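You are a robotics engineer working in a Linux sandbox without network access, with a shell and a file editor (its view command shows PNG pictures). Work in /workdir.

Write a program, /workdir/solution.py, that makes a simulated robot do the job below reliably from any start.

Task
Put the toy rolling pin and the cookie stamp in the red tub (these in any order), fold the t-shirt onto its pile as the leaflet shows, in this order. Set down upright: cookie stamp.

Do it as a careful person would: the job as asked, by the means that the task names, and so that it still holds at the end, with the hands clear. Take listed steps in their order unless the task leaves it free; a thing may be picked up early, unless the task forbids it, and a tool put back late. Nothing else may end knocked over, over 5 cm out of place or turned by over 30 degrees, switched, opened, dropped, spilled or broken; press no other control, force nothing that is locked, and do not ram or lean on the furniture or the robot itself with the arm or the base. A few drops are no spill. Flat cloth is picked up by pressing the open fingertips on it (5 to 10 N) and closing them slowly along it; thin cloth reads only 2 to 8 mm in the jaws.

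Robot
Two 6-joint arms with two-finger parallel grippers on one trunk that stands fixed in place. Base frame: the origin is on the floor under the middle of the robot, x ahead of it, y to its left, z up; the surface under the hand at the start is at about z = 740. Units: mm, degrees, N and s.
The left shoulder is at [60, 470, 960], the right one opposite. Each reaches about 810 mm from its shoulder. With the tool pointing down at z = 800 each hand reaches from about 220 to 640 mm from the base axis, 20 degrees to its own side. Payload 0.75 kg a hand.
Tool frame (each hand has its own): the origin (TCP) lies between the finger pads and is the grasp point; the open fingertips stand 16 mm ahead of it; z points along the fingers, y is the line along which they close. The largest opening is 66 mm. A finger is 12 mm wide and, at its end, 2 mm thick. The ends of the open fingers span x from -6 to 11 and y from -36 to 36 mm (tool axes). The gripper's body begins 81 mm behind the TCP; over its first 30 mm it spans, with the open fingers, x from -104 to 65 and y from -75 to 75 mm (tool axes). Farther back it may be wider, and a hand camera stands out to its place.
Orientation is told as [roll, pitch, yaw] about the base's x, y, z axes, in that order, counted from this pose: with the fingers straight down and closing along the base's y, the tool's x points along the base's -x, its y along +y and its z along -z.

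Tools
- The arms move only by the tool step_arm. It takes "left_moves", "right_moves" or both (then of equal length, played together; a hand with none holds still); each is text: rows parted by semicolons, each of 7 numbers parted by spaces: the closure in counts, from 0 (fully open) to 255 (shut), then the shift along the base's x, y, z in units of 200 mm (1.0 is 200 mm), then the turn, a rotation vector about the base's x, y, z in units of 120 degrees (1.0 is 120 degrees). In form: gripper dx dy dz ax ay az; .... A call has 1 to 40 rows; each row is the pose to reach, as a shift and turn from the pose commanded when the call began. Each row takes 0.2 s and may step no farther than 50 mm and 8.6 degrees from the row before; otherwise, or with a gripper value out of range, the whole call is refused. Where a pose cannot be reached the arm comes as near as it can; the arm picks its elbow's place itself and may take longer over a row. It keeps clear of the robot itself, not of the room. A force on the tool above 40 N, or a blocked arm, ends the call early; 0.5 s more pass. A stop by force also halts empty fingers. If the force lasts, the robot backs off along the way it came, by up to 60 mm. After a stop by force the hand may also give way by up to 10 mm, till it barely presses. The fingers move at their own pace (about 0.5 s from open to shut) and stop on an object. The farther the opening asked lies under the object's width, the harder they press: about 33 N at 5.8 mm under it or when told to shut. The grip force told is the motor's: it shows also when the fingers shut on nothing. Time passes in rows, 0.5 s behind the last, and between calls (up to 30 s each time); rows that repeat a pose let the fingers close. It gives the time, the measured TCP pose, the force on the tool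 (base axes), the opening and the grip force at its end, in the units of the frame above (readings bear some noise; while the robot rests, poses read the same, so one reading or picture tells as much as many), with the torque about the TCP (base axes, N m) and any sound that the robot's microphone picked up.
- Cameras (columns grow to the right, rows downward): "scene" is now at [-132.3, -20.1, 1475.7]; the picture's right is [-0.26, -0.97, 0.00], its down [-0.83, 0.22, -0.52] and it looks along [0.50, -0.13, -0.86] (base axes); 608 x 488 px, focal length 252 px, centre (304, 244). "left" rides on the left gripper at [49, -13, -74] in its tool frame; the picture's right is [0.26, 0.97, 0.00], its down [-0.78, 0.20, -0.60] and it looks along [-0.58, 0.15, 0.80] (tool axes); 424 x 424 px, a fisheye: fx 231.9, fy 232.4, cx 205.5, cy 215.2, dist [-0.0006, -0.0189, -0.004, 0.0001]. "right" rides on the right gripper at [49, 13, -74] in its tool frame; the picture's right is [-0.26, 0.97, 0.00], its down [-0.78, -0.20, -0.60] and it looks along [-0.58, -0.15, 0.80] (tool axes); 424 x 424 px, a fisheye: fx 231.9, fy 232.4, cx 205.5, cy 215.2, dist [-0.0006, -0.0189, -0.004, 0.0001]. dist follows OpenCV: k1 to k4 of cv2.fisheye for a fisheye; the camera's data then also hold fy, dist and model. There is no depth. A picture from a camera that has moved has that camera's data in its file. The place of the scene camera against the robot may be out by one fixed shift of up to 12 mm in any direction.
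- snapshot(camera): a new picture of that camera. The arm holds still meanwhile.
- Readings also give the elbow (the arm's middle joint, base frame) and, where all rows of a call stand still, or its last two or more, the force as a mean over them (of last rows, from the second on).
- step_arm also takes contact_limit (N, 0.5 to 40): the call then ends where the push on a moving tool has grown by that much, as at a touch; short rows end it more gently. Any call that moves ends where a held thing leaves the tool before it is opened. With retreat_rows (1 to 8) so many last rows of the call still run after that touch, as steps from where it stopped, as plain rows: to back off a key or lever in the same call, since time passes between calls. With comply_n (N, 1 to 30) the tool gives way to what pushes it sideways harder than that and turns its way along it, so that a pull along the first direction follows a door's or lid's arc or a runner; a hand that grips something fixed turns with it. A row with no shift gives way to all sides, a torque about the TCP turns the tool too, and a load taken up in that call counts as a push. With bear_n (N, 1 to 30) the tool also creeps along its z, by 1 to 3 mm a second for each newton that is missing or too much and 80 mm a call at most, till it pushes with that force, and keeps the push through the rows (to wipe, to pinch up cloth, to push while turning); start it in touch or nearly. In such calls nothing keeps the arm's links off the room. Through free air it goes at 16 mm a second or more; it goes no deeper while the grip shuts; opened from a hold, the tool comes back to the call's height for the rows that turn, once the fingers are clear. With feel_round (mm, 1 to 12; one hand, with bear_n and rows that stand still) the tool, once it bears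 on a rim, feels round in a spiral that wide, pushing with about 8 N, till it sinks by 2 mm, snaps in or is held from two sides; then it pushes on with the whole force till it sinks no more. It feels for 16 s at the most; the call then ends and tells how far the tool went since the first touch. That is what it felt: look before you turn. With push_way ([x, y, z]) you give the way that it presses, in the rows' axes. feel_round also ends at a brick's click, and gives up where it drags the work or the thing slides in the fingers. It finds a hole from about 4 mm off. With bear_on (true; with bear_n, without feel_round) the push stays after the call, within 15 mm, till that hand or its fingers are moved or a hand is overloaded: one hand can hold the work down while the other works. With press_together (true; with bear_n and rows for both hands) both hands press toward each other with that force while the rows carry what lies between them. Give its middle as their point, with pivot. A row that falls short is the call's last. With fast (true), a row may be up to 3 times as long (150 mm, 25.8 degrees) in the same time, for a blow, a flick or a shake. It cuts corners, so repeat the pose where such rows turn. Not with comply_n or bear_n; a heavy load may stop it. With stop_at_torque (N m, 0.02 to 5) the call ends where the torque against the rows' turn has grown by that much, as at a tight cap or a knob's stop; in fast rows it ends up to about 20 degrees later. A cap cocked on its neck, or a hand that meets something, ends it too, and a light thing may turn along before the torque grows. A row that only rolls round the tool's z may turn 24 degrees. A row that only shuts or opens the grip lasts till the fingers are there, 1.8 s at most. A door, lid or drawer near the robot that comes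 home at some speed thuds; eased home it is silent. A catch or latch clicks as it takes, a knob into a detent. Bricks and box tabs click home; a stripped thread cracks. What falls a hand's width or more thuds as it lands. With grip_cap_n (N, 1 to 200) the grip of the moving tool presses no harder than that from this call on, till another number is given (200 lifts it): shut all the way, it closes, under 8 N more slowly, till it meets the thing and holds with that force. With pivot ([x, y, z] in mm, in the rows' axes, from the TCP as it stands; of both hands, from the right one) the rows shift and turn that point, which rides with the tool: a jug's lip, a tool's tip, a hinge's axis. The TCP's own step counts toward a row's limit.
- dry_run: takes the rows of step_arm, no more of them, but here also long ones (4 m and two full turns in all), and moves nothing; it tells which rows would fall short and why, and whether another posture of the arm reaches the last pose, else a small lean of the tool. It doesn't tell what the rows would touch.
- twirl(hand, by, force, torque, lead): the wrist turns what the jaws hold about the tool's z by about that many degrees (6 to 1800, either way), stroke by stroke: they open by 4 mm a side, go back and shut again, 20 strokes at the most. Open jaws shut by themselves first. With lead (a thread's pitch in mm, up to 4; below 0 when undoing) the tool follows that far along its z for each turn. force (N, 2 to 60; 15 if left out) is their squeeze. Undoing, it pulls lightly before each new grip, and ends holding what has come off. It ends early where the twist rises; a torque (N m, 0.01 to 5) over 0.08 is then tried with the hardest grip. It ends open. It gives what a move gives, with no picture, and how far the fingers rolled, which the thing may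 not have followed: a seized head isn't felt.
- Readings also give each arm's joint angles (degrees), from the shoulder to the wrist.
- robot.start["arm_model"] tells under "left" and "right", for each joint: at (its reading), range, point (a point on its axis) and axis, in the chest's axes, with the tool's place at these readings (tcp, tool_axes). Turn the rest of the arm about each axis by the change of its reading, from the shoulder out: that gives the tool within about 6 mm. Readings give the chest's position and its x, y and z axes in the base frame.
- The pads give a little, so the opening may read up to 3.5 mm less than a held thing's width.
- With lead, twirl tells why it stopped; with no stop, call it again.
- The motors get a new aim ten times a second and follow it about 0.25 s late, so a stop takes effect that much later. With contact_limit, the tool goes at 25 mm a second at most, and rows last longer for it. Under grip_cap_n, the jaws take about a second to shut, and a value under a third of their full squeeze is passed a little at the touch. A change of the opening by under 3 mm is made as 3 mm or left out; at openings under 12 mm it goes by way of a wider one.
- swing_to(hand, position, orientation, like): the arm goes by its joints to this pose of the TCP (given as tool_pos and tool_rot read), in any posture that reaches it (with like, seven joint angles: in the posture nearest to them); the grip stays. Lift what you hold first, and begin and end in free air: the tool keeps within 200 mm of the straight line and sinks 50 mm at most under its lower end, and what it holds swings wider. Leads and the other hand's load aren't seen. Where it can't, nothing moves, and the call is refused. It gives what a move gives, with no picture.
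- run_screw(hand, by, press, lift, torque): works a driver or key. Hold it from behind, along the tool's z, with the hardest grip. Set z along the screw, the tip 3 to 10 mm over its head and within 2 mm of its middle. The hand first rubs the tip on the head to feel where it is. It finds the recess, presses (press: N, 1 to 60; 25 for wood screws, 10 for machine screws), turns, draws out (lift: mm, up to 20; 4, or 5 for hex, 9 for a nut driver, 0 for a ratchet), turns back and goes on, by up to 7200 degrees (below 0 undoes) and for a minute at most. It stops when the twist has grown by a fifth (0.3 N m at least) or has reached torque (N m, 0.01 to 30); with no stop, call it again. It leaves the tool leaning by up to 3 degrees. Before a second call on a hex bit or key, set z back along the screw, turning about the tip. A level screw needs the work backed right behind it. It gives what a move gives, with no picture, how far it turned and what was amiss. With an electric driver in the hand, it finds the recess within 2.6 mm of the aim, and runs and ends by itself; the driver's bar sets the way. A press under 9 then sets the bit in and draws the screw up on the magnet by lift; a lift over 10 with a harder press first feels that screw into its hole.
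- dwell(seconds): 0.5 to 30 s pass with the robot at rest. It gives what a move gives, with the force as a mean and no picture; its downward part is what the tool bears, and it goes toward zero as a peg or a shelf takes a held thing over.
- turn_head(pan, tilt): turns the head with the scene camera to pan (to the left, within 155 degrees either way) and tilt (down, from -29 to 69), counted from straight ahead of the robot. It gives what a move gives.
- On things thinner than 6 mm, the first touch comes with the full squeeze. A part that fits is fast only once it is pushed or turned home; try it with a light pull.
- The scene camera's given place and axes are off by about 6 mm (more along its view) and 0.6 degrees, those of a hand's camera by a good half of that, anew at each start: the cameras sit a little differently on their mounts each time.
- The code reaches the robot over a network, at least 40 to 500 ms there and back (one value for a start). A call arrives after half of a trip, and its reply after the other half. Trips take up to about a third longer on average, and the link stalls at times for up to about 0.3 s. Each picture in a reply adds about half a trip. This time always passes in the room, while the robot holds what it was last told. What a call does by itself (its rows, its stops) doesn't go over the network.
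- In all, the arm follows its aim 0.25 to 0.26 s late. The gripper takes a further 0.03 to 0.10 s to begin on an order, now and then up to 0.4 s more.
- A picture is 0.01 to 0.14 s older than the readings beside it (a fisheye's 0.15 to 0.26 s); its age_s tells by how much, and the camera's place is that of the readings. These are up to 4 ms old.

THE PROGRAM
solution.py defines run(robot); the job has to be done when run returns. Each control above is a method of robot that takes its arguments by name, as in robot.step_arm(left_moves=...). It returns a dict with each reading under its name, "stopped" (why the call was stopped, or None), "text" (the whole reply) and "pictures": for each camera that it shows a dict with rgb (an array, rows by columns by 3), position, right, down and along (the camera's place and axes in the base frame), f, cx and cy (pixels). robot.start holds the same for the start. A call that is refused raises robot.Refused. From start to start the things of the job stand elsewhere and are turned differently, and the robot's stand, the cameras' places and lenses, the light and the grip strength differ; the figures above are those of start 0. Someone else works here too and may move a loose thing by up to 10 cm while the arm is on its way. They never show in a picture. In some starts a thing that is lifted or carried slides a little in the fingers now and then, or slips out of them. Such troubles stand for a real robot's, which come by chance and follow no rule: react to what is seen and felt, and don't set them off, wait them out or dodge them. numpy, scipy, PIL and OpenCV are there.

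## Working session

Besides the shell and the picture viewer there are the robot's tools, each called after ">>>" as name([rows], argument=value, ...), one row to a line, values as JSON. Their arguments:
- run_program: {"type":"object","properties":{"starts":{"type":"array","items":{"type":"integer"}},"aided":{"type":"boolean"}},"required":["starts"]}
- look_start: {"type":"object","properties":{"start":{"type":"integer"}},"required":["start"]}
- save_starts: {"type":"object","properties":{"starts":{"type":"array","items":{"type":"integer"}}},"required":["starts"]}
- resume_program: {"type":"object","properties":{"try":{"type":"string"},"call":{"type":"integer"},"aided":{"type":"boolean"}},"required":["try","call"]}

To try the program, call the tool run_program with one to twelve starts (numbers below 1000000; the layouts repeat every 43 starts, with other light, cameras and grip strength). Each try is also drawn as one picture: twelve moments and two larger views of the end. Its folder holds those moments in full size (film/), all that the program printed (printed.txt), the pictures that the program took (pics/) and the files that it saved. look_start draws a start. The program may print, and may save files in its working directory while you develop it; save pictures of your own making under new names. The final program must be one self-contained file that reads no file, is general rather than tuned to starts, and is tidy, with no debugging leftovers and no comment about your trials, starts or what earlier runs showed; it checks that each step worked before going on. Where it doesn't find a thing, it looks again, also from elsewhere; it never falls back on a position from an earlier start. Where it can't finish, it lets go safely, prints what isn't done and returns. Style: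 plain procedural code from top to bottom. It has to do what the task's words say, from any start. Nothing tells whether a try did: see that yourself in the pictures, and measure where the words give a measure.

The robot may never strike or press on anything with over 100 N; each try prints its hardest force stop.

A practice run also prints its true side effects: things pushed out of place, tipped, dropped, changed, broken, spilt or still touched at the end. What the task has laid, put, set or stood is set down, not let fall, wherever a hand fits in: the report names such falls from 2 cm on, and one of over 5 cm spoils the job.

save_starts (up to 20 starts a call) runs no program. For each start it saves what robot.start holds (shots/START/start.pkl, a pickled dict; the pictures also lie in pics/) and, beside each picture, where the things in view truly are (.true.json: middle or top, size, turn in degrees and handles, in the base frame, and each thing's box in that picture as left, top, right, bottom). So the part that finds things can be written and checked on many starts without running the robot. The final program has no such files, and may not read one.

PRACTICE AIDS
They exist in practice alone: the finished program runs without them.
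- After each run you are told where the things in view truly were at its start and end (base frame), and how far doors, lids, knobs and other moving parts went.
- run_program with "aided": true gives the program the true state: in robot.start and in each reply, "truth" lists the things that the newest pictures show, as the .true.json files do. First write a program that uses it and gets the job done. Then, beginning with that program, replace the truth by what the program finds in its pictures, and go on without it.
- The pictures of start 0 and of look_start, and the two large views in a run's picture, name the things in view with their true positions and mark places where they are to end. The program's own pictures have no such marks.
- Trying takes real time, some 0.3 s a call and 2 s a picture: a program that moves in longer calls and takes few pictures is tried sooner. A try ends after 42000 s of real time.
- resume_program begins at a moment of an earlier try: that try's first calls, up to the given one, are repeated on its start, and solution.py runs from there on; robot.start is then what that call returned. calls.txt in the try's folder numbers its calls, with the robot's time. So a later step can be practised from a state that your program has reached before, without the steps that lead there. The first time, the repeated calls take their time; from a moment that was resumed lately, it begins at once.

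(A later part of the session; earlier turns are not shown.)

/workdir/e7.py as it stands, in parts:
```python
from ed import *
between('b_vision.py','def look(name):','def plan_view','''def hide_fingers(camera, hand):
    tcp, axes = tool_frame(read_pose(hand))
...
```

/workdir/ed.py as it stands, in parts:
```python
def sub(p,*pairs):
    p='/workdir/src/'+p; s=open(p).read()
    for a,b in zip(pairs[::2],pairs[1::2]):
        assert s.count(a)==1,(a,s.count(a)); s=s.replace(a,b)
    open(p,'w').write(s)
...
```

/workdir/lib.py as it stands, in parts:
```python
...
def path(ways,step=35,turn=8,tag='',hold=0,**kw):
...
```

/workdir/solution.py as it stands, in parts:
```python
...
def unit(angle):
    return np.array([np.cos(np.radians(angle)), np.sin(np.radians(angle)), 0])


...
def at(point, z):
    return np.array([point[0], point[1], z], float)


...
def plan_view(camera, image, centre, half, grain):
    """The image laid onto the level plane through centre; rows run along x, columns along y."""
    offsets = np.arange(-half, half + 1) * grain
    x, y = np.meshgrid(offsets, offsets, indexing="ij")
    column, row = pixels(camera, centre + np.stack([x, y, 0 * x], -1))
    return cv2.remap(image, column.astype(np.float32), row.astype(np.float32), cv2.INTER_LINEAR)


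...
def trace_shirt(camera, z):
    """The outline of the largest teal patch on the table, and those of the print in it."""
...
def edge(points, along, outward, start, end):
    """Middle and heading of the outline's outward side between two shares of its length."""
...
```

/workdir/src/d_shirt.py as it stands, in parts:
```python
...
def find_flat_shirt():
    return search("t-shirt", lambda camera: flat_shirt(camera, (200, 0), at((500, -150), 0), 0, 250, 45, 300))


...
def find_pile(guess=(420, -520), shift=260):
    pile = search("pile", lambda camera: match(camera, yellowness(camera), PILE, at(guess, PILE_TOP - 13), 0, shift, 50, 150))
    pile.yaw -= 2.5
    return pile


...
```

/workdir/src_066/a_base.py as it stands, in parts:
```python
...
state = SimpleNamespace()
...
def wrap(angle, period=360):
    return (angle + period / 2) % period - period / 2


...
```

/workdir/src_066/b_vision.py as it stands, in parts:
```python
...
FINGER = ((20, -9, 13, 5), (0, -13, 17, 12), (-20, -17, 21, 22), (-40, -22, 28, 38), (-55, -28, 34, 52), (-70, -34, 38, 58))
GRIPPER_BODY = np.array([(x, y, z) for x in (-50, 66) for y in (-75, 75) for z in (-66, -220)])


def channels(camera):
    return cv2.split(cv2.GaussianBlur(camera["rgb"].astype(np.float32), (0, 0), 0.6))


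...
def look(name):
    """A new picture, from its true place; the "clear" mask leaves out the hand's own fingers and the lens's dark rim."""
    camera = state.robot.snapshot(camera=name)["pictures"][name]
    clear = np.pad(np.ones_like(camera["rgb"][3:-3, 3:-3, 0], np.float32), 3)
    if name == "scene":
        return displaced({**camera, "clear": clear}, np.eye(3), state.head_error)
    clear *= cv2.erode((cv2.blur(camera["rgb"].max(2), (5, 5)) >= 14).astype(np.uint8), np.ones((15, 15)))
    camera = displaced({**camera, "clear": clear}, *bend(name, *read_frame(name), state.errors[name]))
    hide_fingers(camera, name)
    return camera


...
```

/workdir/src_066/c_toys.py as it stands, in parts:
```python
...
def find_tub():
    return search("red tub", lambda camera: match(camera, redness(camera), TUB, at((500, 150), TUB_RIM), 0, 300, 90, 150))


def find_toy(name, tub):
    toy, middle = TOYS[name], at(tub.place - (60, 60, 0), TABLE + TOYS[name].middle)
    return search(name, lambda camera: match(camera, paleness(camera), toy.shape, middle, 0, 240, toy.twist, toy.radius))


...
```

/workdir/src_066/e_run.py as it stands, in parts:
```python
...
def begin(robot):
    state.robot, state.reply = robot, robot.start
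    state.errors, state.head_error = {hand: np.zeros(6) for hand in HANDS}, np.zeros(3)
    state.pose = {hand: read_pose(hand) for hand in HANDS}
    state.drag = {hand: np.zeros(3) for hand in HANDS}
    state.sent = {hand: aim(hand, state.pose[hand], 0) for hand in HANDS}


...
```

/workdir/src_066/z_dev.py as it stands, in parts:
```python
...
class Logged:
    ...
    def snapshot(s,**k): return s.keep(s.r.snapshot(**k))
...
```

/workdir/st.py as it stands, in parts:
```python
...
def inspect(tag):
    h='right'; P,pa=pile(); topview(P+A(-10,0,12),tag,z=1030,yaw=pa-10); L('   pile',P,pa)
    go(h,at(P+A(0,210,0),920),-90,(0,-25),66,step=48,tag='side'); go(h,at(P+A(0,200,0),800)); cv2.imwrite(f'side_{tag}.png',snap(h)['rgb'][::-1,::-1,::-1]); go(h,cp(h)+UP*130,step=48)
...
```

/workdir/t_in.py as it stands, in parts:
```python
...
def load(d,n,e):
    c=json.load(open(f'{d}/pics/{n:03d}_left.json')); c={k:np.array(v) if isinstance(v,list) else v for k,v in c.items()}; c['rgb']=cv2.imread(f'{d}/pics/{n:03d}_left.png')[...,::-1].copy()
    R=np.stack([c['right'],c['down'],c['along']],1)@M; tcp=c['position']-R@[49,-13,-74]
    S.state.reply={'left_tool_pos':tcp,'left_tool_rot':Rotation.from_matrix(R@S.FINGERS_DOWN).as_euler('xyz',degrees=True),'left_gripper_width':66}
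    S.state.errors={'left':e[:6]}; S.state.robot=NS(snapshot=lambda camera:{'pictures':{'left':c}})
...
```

```bash
cd /workdir && cat > off.py <<'E'
import sys,json,glob,numpy as np,cv2
import solution as S
def cam(p):
    c=json.load(open(p.replace('.png','.json'))); c={k:(np.array(v) if isinstance(v,list) else v) for k,v in c.items()}
    c['rgb']=cv2.imread(p)[...,::-1].copy(); c['clear']=np.ones(c['rgb'].shape[:2],np.float32); return c
def plan(c,centre,half=200,g=1.2,outline=None):
    im=np.stack([S.plan_view(c,np.ascontiguousarray(c['rgb'][...,k]),centre,half,g) for k in(2,1,0)],-1)
    if outline is not None:
        for p in outline[::2]:
            r,k=np.round((p-centre)[:2]/g+half).astype(int)
            if 0<=r<im.shape[0] and 0<=k<im.shape[1]: im[r,k]=(255,0,255)
    return im[::-1,::-1].copy()
E
python3 - <<'E'
from off import *
ims=[]
for n in '083','086':
    c=cam(f'runs/067_start90/pics/{n}_scene.png'); t=S.trace_shirt(c,S.CLOTH+10); o=t.points
    (l,ly),(r,ry)=(S.edge(o,S.unit(0),S.unit(s),.2,.8) for s in(90,-90)); print(n,l.round(),round(ly,1),r.round(),round(ry,1),(l-r)@S.unit((ly+ry)/2+90))
    print([(x,int(o[abs(o[:,0]-x)<4,1].min()),int(o[abs(o[:,0]-x)<4,1].max())) for x in range(320,690,30) if np.any(abs(o[:,0]-x)<4)])
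    ims.append(plan(c,S.at((490,-70),750),outline=o))
cv2.imwrite('v/a.png',np.hstack(ims))
E
```

```text
083 [113. 248. 752.] -7.7 [ 119. -447.  752.] 21.7 690.6913455149737
[(320, 218, 400), (350, 220, 400), (380, 220, 400), (410, 218, 400), (440, 293, 400)]
086 [247. 266. 752.] -1.5 [ 156. -492.  752.] 0.3 758.256152393881
[(320, 218, 400), (350, 220, 400), (380, 218, 400), (410, 218, 400), (440, 220, 400), (470, 221, 400), (500, 226, 400), (530, 227, 400), (560, 226, 400), (590, 227, 400), (620, 227, 400), (650, 227, 400), (680, 232, 400)]
```

View /workdir/v/a.png

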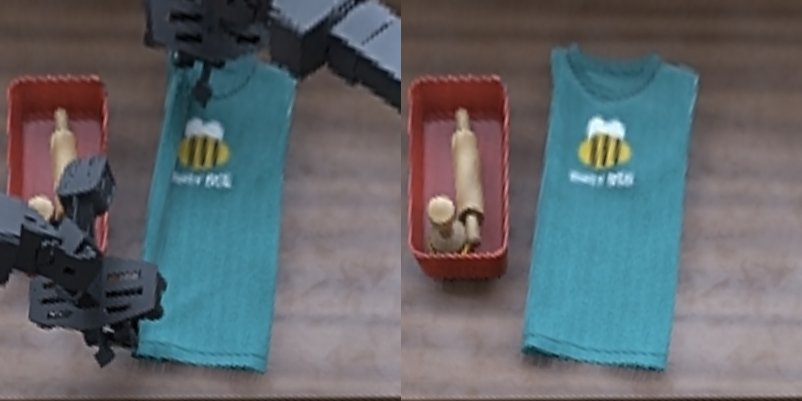

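```bash
cd /workdir && ls shots | tr '\n' ' '; python3 - <<'E'
from off import *
import os
def ratio(c):
    r,g,b=S.channels(c); return (g-r)/(g+r+20),(b-r)/(b+r+20),g
seen={}
for d in sorted(glob.glob('runs/*_start*'))+sorted(glob.glob('shots/*')):
    p=d+'/pics/000_scene.png'
    if os.path.exists(p): seen[int(d.split('start')[-1].split('/')[-1])]=p
rows=[]
for s,p in sorted(seen.items()):
    c=cam(p); q,qb,g=ratio(c)
    mat=S.plan_view(c,q,S.at((90,0),740),20,3); matg=S.plan_view(c,g,S.at((90,0),740),20,3)
    v=S.plan_view(c,q,S.at((480,-150),740),100,2.5); vg=S.plan_view(c,g,S.at((480,-150),740),100,2.5)
    fl=S.plan_view(c,q,S.at((520,380),740),15,2)
    rows.append((s,np.median(mat),np.median(fl),np.median(v[v>.15]),np.percentile(v[v>.15],10),np.percentile(v,15),np.percentile(v[v<0],80),np.median(q)))
R=np.array(rows); print(len(R)); np.set_printoptions(precision=3,suppress=True,linewidth=150)
print('mat floor shirt shirt10 wood wood80 median'); print(np.percentile(R[:,1:],[0,5,50,95,100],axis=0)); print(R[np.argsort(-R[:,2])[:8]])
E
```

```text
0 1 10 11 12 13 14 15 16 17 18 19 2 20 21 22 23 24 25 26 27 28 29 3 4 5 6 7 8 9 46
mat floor shirt shirt10 wood wood80 median
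[[-0.033 -0.1    0.201  0.181 -0.182 -0.107 -0.048]
 [-0.021 -0.086  0.229  0.199 -0.148 -0.097 -0.022]
 [-0.002  0.004  0.245  0.212 -0.121 -0.065 -0.007]
 [ 0.031  0.037  0.273  0.228 -0.085 -0.037  0.021]
 [ 0.055  0.059  0.303  0.25  -0.073 -0.02   0.043]]
[[ 90.      0.055   0.059   0.303   0.25   -0.073  -0.037   0.043]
 [  2.      0.046   0.041   0.274   0.22   -0.085  -0.048   0.035]
 [ 24.      0.03    0.037   0.277   0.216  -0.086  -0.06    0.021]
 [ 11.      0.031   0.036   0.269   0.229  -0.078  -0.03    0.02 ]
 [  7.      0.012   0.019   0.258   0.221  -0.111  -0.068   0.001]
 [ 93.      0.014   0.016   0.263   0.215  -0.114  -0.06    0.003]
 [  0.      0.012   0.014   0.255   0.225  -0.104  -0.071  -0.001]
 [114.      0.006   0.013   0.252   0.227  -0.126  -0.091  -0.004]]
```

```bash
cd /workdir && cat > wb.py <<'E'
from off import *
import os
def grey(rgb):
    c=cv2.blur(rgb.astype(np.float32),(5,5)).reshape(-1,3); c=c[(c.min(1)>25)&(c.max(1)<240)]
    t=np.log(c[:,::2]/c[:,1:2]); m=np.zeros(2)
    for w in .25,.15,.1,.06: m=np.median(t[np.abs(t-m).max(1)<w],0)
    return m,np.mean(np.abs(t-m).max(1)<.06)
def shirt(rgb):
    c=cv2.blur(rgb.astype(np.float32),(5,5)).reshape(-1,3); c=c[(c.min(1)>25)&(c.max(1)<245)]
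    t=np.log(c[:,::2]/c[:,1:2]); return np.median(t[t[:,0]<-.35],0)
if __name__=='__main__':
    seen={}
    for d in sorted(glob.glob('runs/*_start*'))+sorted(glob.glob('shots/*')):
        if os.path.exists(d+'/pics/000_scene.png'): seen[int(d.split('start')[-1].split('/')[-1])]=d+'/pics/'
    np.set_printoptions(precision=3,suppress=True,linewidth=150)
    for n in 'scene','left','right':
        R=[]
        for s,p in sorted(seen.items()):
            rgb=cv2.imread(p+f'000_{n}.png')[...,::-1]; m,share=grey(rgb); sh=shirt(rgb); R.append(np.r_[s,m,share,sh,sh-m])
        R=np.array(R); print(n,'mean',np.nanmean(R[:,1:],0),'\n  std',np.nanstd(R[:,1:],0),'\n  min',np.nanmin(R[:,1:],0),'\n  max',np.nanmax(R[:,1:],0))
E
python3 wb.py 2>&1 | grep -v Warn; python3 - <<'E'
import cv2,numpy as np
cv2.imwrite('/workdir/v/a.png',np.hstack([cv2.resize(cv2.imread(f'/workdir/runs/067_start{s}/pics/000_{n}.png'),(212,212),interpolation=cv2.INTER_AREA) for s in(90,93,111) for n in('left','right')]))
E
```

```text
scene mean [ 0.004  0.012  0.588 -0.573 -0.026 -0.577 -0.038] 
  std [0.034 0.043 0.086 0.038 0.043 0.013 0.02 ] 
  min [-0.12  -0.074  0.389 -0.69  -0.105 -0.607 -0.079] 
  max [ 0.081  0.173  0.746 -0.467  0.128 -0.549  0.027]
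left mean [ 0.003  0.003  0.465 -0.568 -0.016 -0.571 -0.02 ] 
  std [0.046 0.042 0.059 0.049 0.04  0.017 0.011] 
  min [-0.093 -0.133  0.34  -0.692 -0.129 -0.608 -0.05 ] 
  max [ 0.176  0.084  0.571 -0.397  0.076 -0.52   0.004]
right mean [ 0.034 -0.029  0.325 -0.594 -0.017 -0.628  0.012] 
  std [0.052 0.044 0.063 0.043 0.037 0.025 0.03 ] 
  min [-0.173 -0.136  0.2   -0.75  -0.076 -0.685 -0.045] 
  max [ 0.122  0.1    0.504 -0.52   0.08  -0.574  0.083]
```

View /workdir/v/a.png

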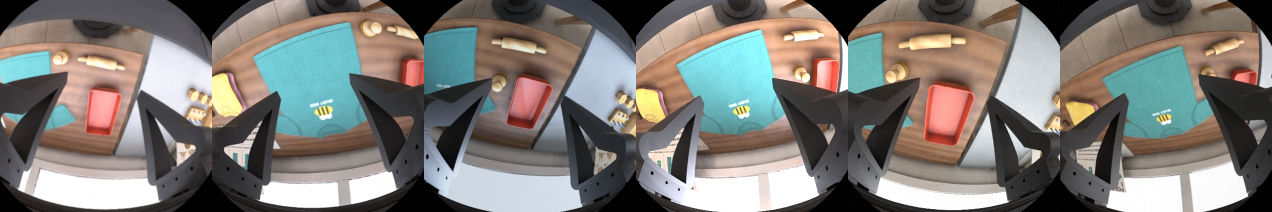

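```bash
cd /workdir && cat > wb2.py <<'E'
from wb import *
def wood(rgb):
    c=cv2.blur(rgb.astype(np.float32),(5,5)).reshape(-1,3); c=c[(c.min(1)>25)&(c.max(1)<245)]
    t=np.log(c[:,::2]/c[:,1:2]); return np.median(t[t[:,0]<-.35],0)
def g2(rgb,lo,hi,ws,rows):
    c=cv2.blur(rgb.astype(np.float32),(5,5))[rows].reshape(-1,3); c=c[(c.min(1)>lo)&(c.max(1)<hi)]
    t=np.log(c[:,::2]/c[:,1:2]); m=np.zeros(2)
    for w in ws: m=np.median(t[np.abs(t-m).max(1)<w],0)
    return m
seen={}
for d in sorted(glob.glob('runs/*_start*'))+sorted(glob.glob('shots/*')):
    if os.path.exists(d+'/pics/000_scene.png'): seen[int(d.split('start')[-1].split('/')[-1])]=d+'/pics/'
np.set_printoptions(precision=3,suppress=True,linewidth=150)
ims={n:[cv2.imread(p+f'000_{n}.png')[...,::-1] for s,p in sorted(seen.items())] for n in('scene','left','right')}
sh={n:np.array([shirt(i) for i in ims[n]]) for n in ims}
for lo,hi,ws,rows in ((25,240,(.25,.15,.1,.06),np.s_[:]),(15,240,(.25,.15,.1),np.s_[:]),(15,110,(.25,.15,.1),np.s_[:]),(15,80,(.25,.15,.1),np.s_[:]),(15,245,(.25,.15,.1),np.s_[212:]),(15,245,(.3,),np.s_[:]),(15,245,(.3,.15),np.s_[212:])):
    print(lo,hi,ws,rows)
    for n in ims:
        m=np.array([g2(i,lo,hi,ws,rows) for i in ims[n]]); d=sh[n]-m
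        print('   ',n,m.mean(0),'std',d.std(0),'range',d.min(0)-d.mean(0),d.max(0)-d.mean(0))
E
python3 wb2.py
```

```text
25 240 (0.25, 0.15, 0.1, 0.06) slice(None, None, None)
    scene [0.004 0.012] std [0.013 0.02 ] range [-0.03  -0.042] [0.029 0.064]
    left [0.003 0.003] std [0.017 0.011] range [-0.038 -0.031] [0.051 0.023]
    right [ 0.034 -0.029] std [0.025 0.03 ] range [-0.058 -0.057] [0.053 0.07 ]
15 240 (0.25, 0.15, 0.1) slice(None, None, None)
    scene [0.007 0.009] std [0.013 0.019] range [-0.029 -0.042] [0.029 0.06 ]
    left [ 0.012 -0.004] std [0.017 0.011] range [-0.037 -0.031] [0.058 0.028]
    right [ 0.043 -0.039] std [0.023 0.024] range [-0.048 -0.065] [0.055 0.059]
15 110 (0.25, 0.15, 0.1) slice(None, None, None)
    scene [0.01  0.017] std [0.012 0.013] range [-0.027 -0.036] [0.027 0.024]
    left [ 0.028 -0.012] std [0.017 0.013] range [-0.031 -0.031] [0.06  0.029]
    right [ 0.025 -0.018] std [0.018 0.017] range [-0.05  -0.049] [0.043 0.039]
15 80 (0.25, 0.15, 0.1) slice(None, None, None)
    scene [0.011 0.019] std [0.012 0.013] range [-0.027 -0.034] [0.025 0.022]
    left [ 0.032 -0.013] std [0.019 0.02 ] range [-0.076 -0.034] [0.04  0.075]
    right [ 0.027 -0.018] std [0.017 0.017] range [-0.057 -0.049] [0.044 0.04 ]
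15 245 (0.25, 0.15, 0.1) slice(212, None, None)
    scene [0.008 0.016] std [0.013 0.012] range [-0.028 -0.036] [0.03  0.022]
    left [ 0.025 -0.015] std [0.017 0.016] range [-0.039 -0.048] [0.042 0.036]
    right [ 0.037 -0.032] std [0.019 0.023] range [-0.048 -0.058] [0.034 0.051]
15 245 (0.3,) slice(None, None, None)
    scene [ 0.015 -0.003] std [0.011 0.019] range [-0.026 -0.039] [0.023 0.05 ]
    left [ 0.033 -0.022] std [0.019 0.015] range [-0.033 -0.028] [0.068 0.031]
    right [ 0.059 -0.059] std [0.018 0.017] range [-0.033 -0.052] [0.053 0.035]
15 245 (0.3, 0.15) slice(212, None, None)
    scene [0.011 0.012] std [0.013 0.013] range [-0.031 -0.038] [0.03  0.027]
    left [ 0.028 -0.018] std [0.018 0.016] range [-0.036 -0.035] [0.044 0.034]
    right [ 0.039 -0.034] std [0.018 0.02 ] range [-0.039 -0.059] [0.035 0.037]
```

```bash
cd /workdir && python3 - <<'E'
from ed import *
import inspect,ed; print(inspect.getsource(ed)[:700])
E
cat > wb3.py <<'E'
from wb import *
def g3(rgb,pc):
    c=cv2.blur(rgb.astype(np.float32),(5,5)).reshape(-1,3); c=c[c.min(1)>15]; c=c[c.max(1)<np.percentile(c.max(1),pc)]
    t=np.log(c[:,::2]/c[:,1:2]); m=np.zeros(2)
    for w in .25,.15,.1: m=np.median(t[np.abs(t-m).max(1)<w],0)
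    return m
seen={}
for d in sorted(glob.glob('runs/*_start*'))+sorted(glob.glob('shots/*')):
    if os.path.exists(d+'/pics/000_scene.png'): seen[int(d.split('start')[-1].split('/')[-1])]=d+'/pics/'
np.set_printoptions(precision=3,suppress=True,linewidth=150)
ims={n:[cv2.imread(p+f'000_{n}.png')[...,::-1] for s,p in sorted(seen.items())] for n in('scene','left','right')}
sh={n:np.array([shirt(i) for i in ims[n]]) for n in ims}
for pc in 30,50:
    for n in ims:
        m=np.array([g3(i,pc) for i in ims[n]]); d=sh[n]-m
        print(pc,n,m.mean(0),'std',d.std(0),'range',d.min(0)-d.mean(0),d.max(0)-d.mean(0))
for s in 90,93,111:
  for n in 'scene','left','right':
    print(s,n,np.array([shirt(cv2.imread(p)[...,::-1])[0] for p in sorted(glob.glob(f'runs/067_start{s}/pics/*_{n}.png'))[:9]]))
E
python3 wb3.py 2>&1 | grep -v -i warn
```

```text
def sub(p,*pairs):
    p='/workdir/src/'+p; s=open(p).read()
    for a,b in zip(pairs[::2],pairs[1::2]):
        assert s.count(a)==1,(a,s.count(a)); s=s.replace(a,b)
    open(p,'w').write(s)
def between(p,a,b,new):
    p='/workdir/src/'+p; s=open(p).read(); i=s.index(a); j=s.index(b,i) if b else len(s)
    open(p,'w').write(s[:i]+new+s[j:])

30 scene [0.011 0.019] std [0.012 0.012] range [-0.027 -0.033] [0.026 0.019]
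30 left [ 0.031 -0.012] std [0.017 0.015] range [-0.026 -0.031] [0.042 0.036]
30 right [ 0.026 -0.017] std [0.018 0.016] range [-0.033 -0.048] [0.043 0.034]
50 scene [0.01  0.017] std [0.012 0.013] range [-0.028 -0.033] [0.029 0.022]
50 left [ 0.028 -0.012] std [0.017 0.014] range [-0.026 -0.032] [0.058 0.032]
50 right [ 0.026 -0.018] std [0.015 0.018] range [-0.024 -0.05 ] [0.044 0.033]
90 scene [-0.69  -0.687 -0.687 -0.688 -0.69  -0.687 -0.688 -0.689 -0.688]
90 left [-0.509 -0.497 -0.501 -0.458 -0.426 -0.463 -0.377 -0.467 -0.472]
90 right [-0.574 -0.583 -0.576 -0.578]
93 scene [-0.611 -0.607 -0.607 -0.608 -0.608 -0.607 -0.607 -0.609 -0.606]
93 left [-0.648 -0.608 -0.638 -0.551 -0.532 -0.551 -0.427 -0.55  -0.576]
93 right [-0.558 -0.571 -0.564 -0.549 -0.557]
111 scene [-0.553 -0.548 -0.55  -0.547 -0.549 -0.548 -0.548 -0.549 -0.548]
111 left [-0.535 -0.522 -0.533 -0.485 -0.46  -0.488 -0.381 -0.491 -0.498]
111 right [-0.567 -0.578 -0.567 -0.557 -0.573]
```

```bash
cd /workdir && python3 - <<'E'
from ed import *
sub('b_vision.py',
'''def channels(camera):
    return cv2.split(cv2.GaussianBlur(camera["rgb"].astype(np.float32), (0, 0), 0.6))
''','''def colour_gains(rgb):
    """The factors that rid a camera of its colour cast, judged by the robot's own dark grey in its picture."""
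    colours = cv2.blur(rgb.astype(np.float32), (5, 5)).reshape(-1, 3)
    colours = colours[colours.min(1) > 15]
    dark = colours[colours.max(1) <= np.percentile(colours.max(1), 30)]
    tints, cast = np.log(dark / dark[:, 1:2]), np.zeros(3)
    for share in 80, 60, 40:
        off = np.abs(tints - cast).max(1)
        cast = np.median(tints[off <= np.percentile(off, share)], 0)
    return np.exp(ROBOT_TINT - cast)


def channels(camera):
    return cv2.split(cv2.GaussianBlur((camera["rgb"] * camera["gains"]).astype(np.float32), (0, 0), 0.6))
''',
'''(-66, -220)])
''','''(-66, -220)])
ROBOT_TINT = np.array([0.025, 0, 0])
''',
'''    camera = state.robot.snapshot(camera=name)["pictures"][name]
''','''    camera = {**state.robot.snapshot(camera=name)["pictures"][name], "gains": state.gains[name]}
''')
sub('e_run.py','''    state.errors, state.head_error = {hand''','''    state.gains = {name: colour_gains(camera["rgb"]) for name, camera in robot.start["pictures"].items()}
    state.errors, state.head_error = {hand''')
E
./mk.sh final; sed -i "s/c\['clear'\]=np.ones/c['gains']=S.colour_gains(cv2.imread(p[:p.rindex('\/')+1]+'000'+p[p.rindex('_'):])[...,::-1]); c['clear']=np.ones/" off.py
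cat > wb4.py <<'E'
from wb import *
from multiprocessing import Pool
seen={}
for d in sorted(glob.glob('runs/*_start*'))+sorted(glob.glob('shots/*')):
    if os.path.exists(d+'/pics/000_scene.png'): seen[int(d.split('start')[-1].split('/')[-1])]=d+'/pics/'
np.set_printoptions(precision=3,suppress=True,linewidth=150)
for n in 'scene','left','right':
    ims=[cv2.imread(p+f'000_{n}.png')[...,::-1] for s,p in sorted(seen.items())]
    m=np.array([-np.log(S.colour_gains(i))[::2] for i in ims]); d=np.array([shirt(i) for i in ims])-m
    print(n,m.mean(0),'shirt',d.mean(0),'std',d.std(0),'range',d.min(0)-d.mean(0),d.max(0)-d.mean(0))
seen={int(d.split('start')[-1]):d for d in sorted(glob.glob('runs/*_start*')) if os.path.exists(d+'/pics/002_scene.png') and int(d[5:8])>=43}
def f(s):
    cv2.setNumThreads(1); out=[]
    for wb in 0,1:
        c=cam(seen[s]+'/pics/002_scene.png')
        if not wb: c['gains']=np.ones(3)
        S.search=lambda w,fn:fn(c)
        t=S.find_tub(); r=[t,S.find_toy('cookie stamp',t),S.find_toy('rolling pin',t),S.find_flat_shirt(),S.find_pile()]
        out.append([np.r_[x.place[:2],x.fit] for x in r]+[np.r_[0,0,S.trace_shirt(c,743).fit]])
    return out
with Pool(4) as p: R=np.array(p.map(f,sorted(seen)))
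print(len(R)); print('shift max',np.abs(R[:,1,:,:2]-R[:,0,:,:2]).max((0,2)))
for w in 0,1: print('min fit',R[:,w,:,2].min(0),'max',R[:,w,:,2].max(0),'std',R[:,w,:,2].std(0))
E
python3 wb4.py 2>&1 | grep -v -i warn
```

```text
scene [-0.018  0.024] shirt [-0.555 -0.05 ] std [0.012 0.012] range [-0.028 -0.034] [0.028 0.021]
left [-0.004 -0.003] shirt [-0.564 -0.014] std [0.019 0.018] range [-0.03  -0.035] [0.062 0.038]
right [-0.007 -0.005] shirt [-0.587 -0.012] std [0.018 0.019] range [-0.041 -0.041] [0.038 0.05 ]
46
shift max [2.25 1.25 1.   2.4  2.25 0.  ]
min fit [0.768 0.729 0.742 0.855 0.692 4.795] max [ 0.943  0.96   0.969  0.965  0.943 14.75 ] std [0.038 0.052 0.054 0.023 0.062 1.418]
min fit [0.801 0.729 0.78  0.83  0.668 4.773] max [0.94  0.939 0.963 0.966 0.945 5.228] std [0.032 0.045 0.048 0.026 0.056 0.109]
```

```bash
cd /workdir && cat > gr.py <<'E'
from off import *
ims=[]
for d in sorted(glob.glob('runs/'+sys.argv[1]),key=lambda d:int(d.split('start')[-1])):
    ps=sorted(glob.glob(d+'/pics/*_scene.png')); col=[]; txt=''
    cs=[(p,S.trace_shirt(cam(p),S.PACKET_TOP)) for p in ps[-10:]]
    cs=[(p,t) for p,t in cs if t and t.fit<1.9 and np.ptp(t.points[:,0])<270] or [(ps[-1],S.trace_shirt(cam(ps[-1]),S.PACKET_TOP))]
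    for p,t in cs[0],cs[-1]:
        c=cam(p); (x,y),(w,h),a=cv2.minAreaRect(t.points[:,:2].astype(np.float32))
        if abs(S.wrap(a,180))>45: w,h=h,w
        im=plan(c,S.at((x,y),S.PACKET_TOP),64,2.3); col.append(im); txt+=f' {w:.0f}x{h:.0f}'
    cv2.putText(col[0],d.split('start')[-1],(2,11),0,.4,(255,255,255),1); ims.append(np.vstack(col)); print(d.split('start')[-1],txt,end=';')
cv2.imwrite('v/a.png',np.hstack(ims))
E
python3 gr.py '067_*'
```

```text
87  196x202 198x200;90  351x167 351x167;93  196x183 203x181;98  196x192 197x200;101  197x178 200x178;103  192x200 192x205;106  197x201 197x208;109  199x186 199x188;111  192x201 197x198;114  187x186 190x183;
```

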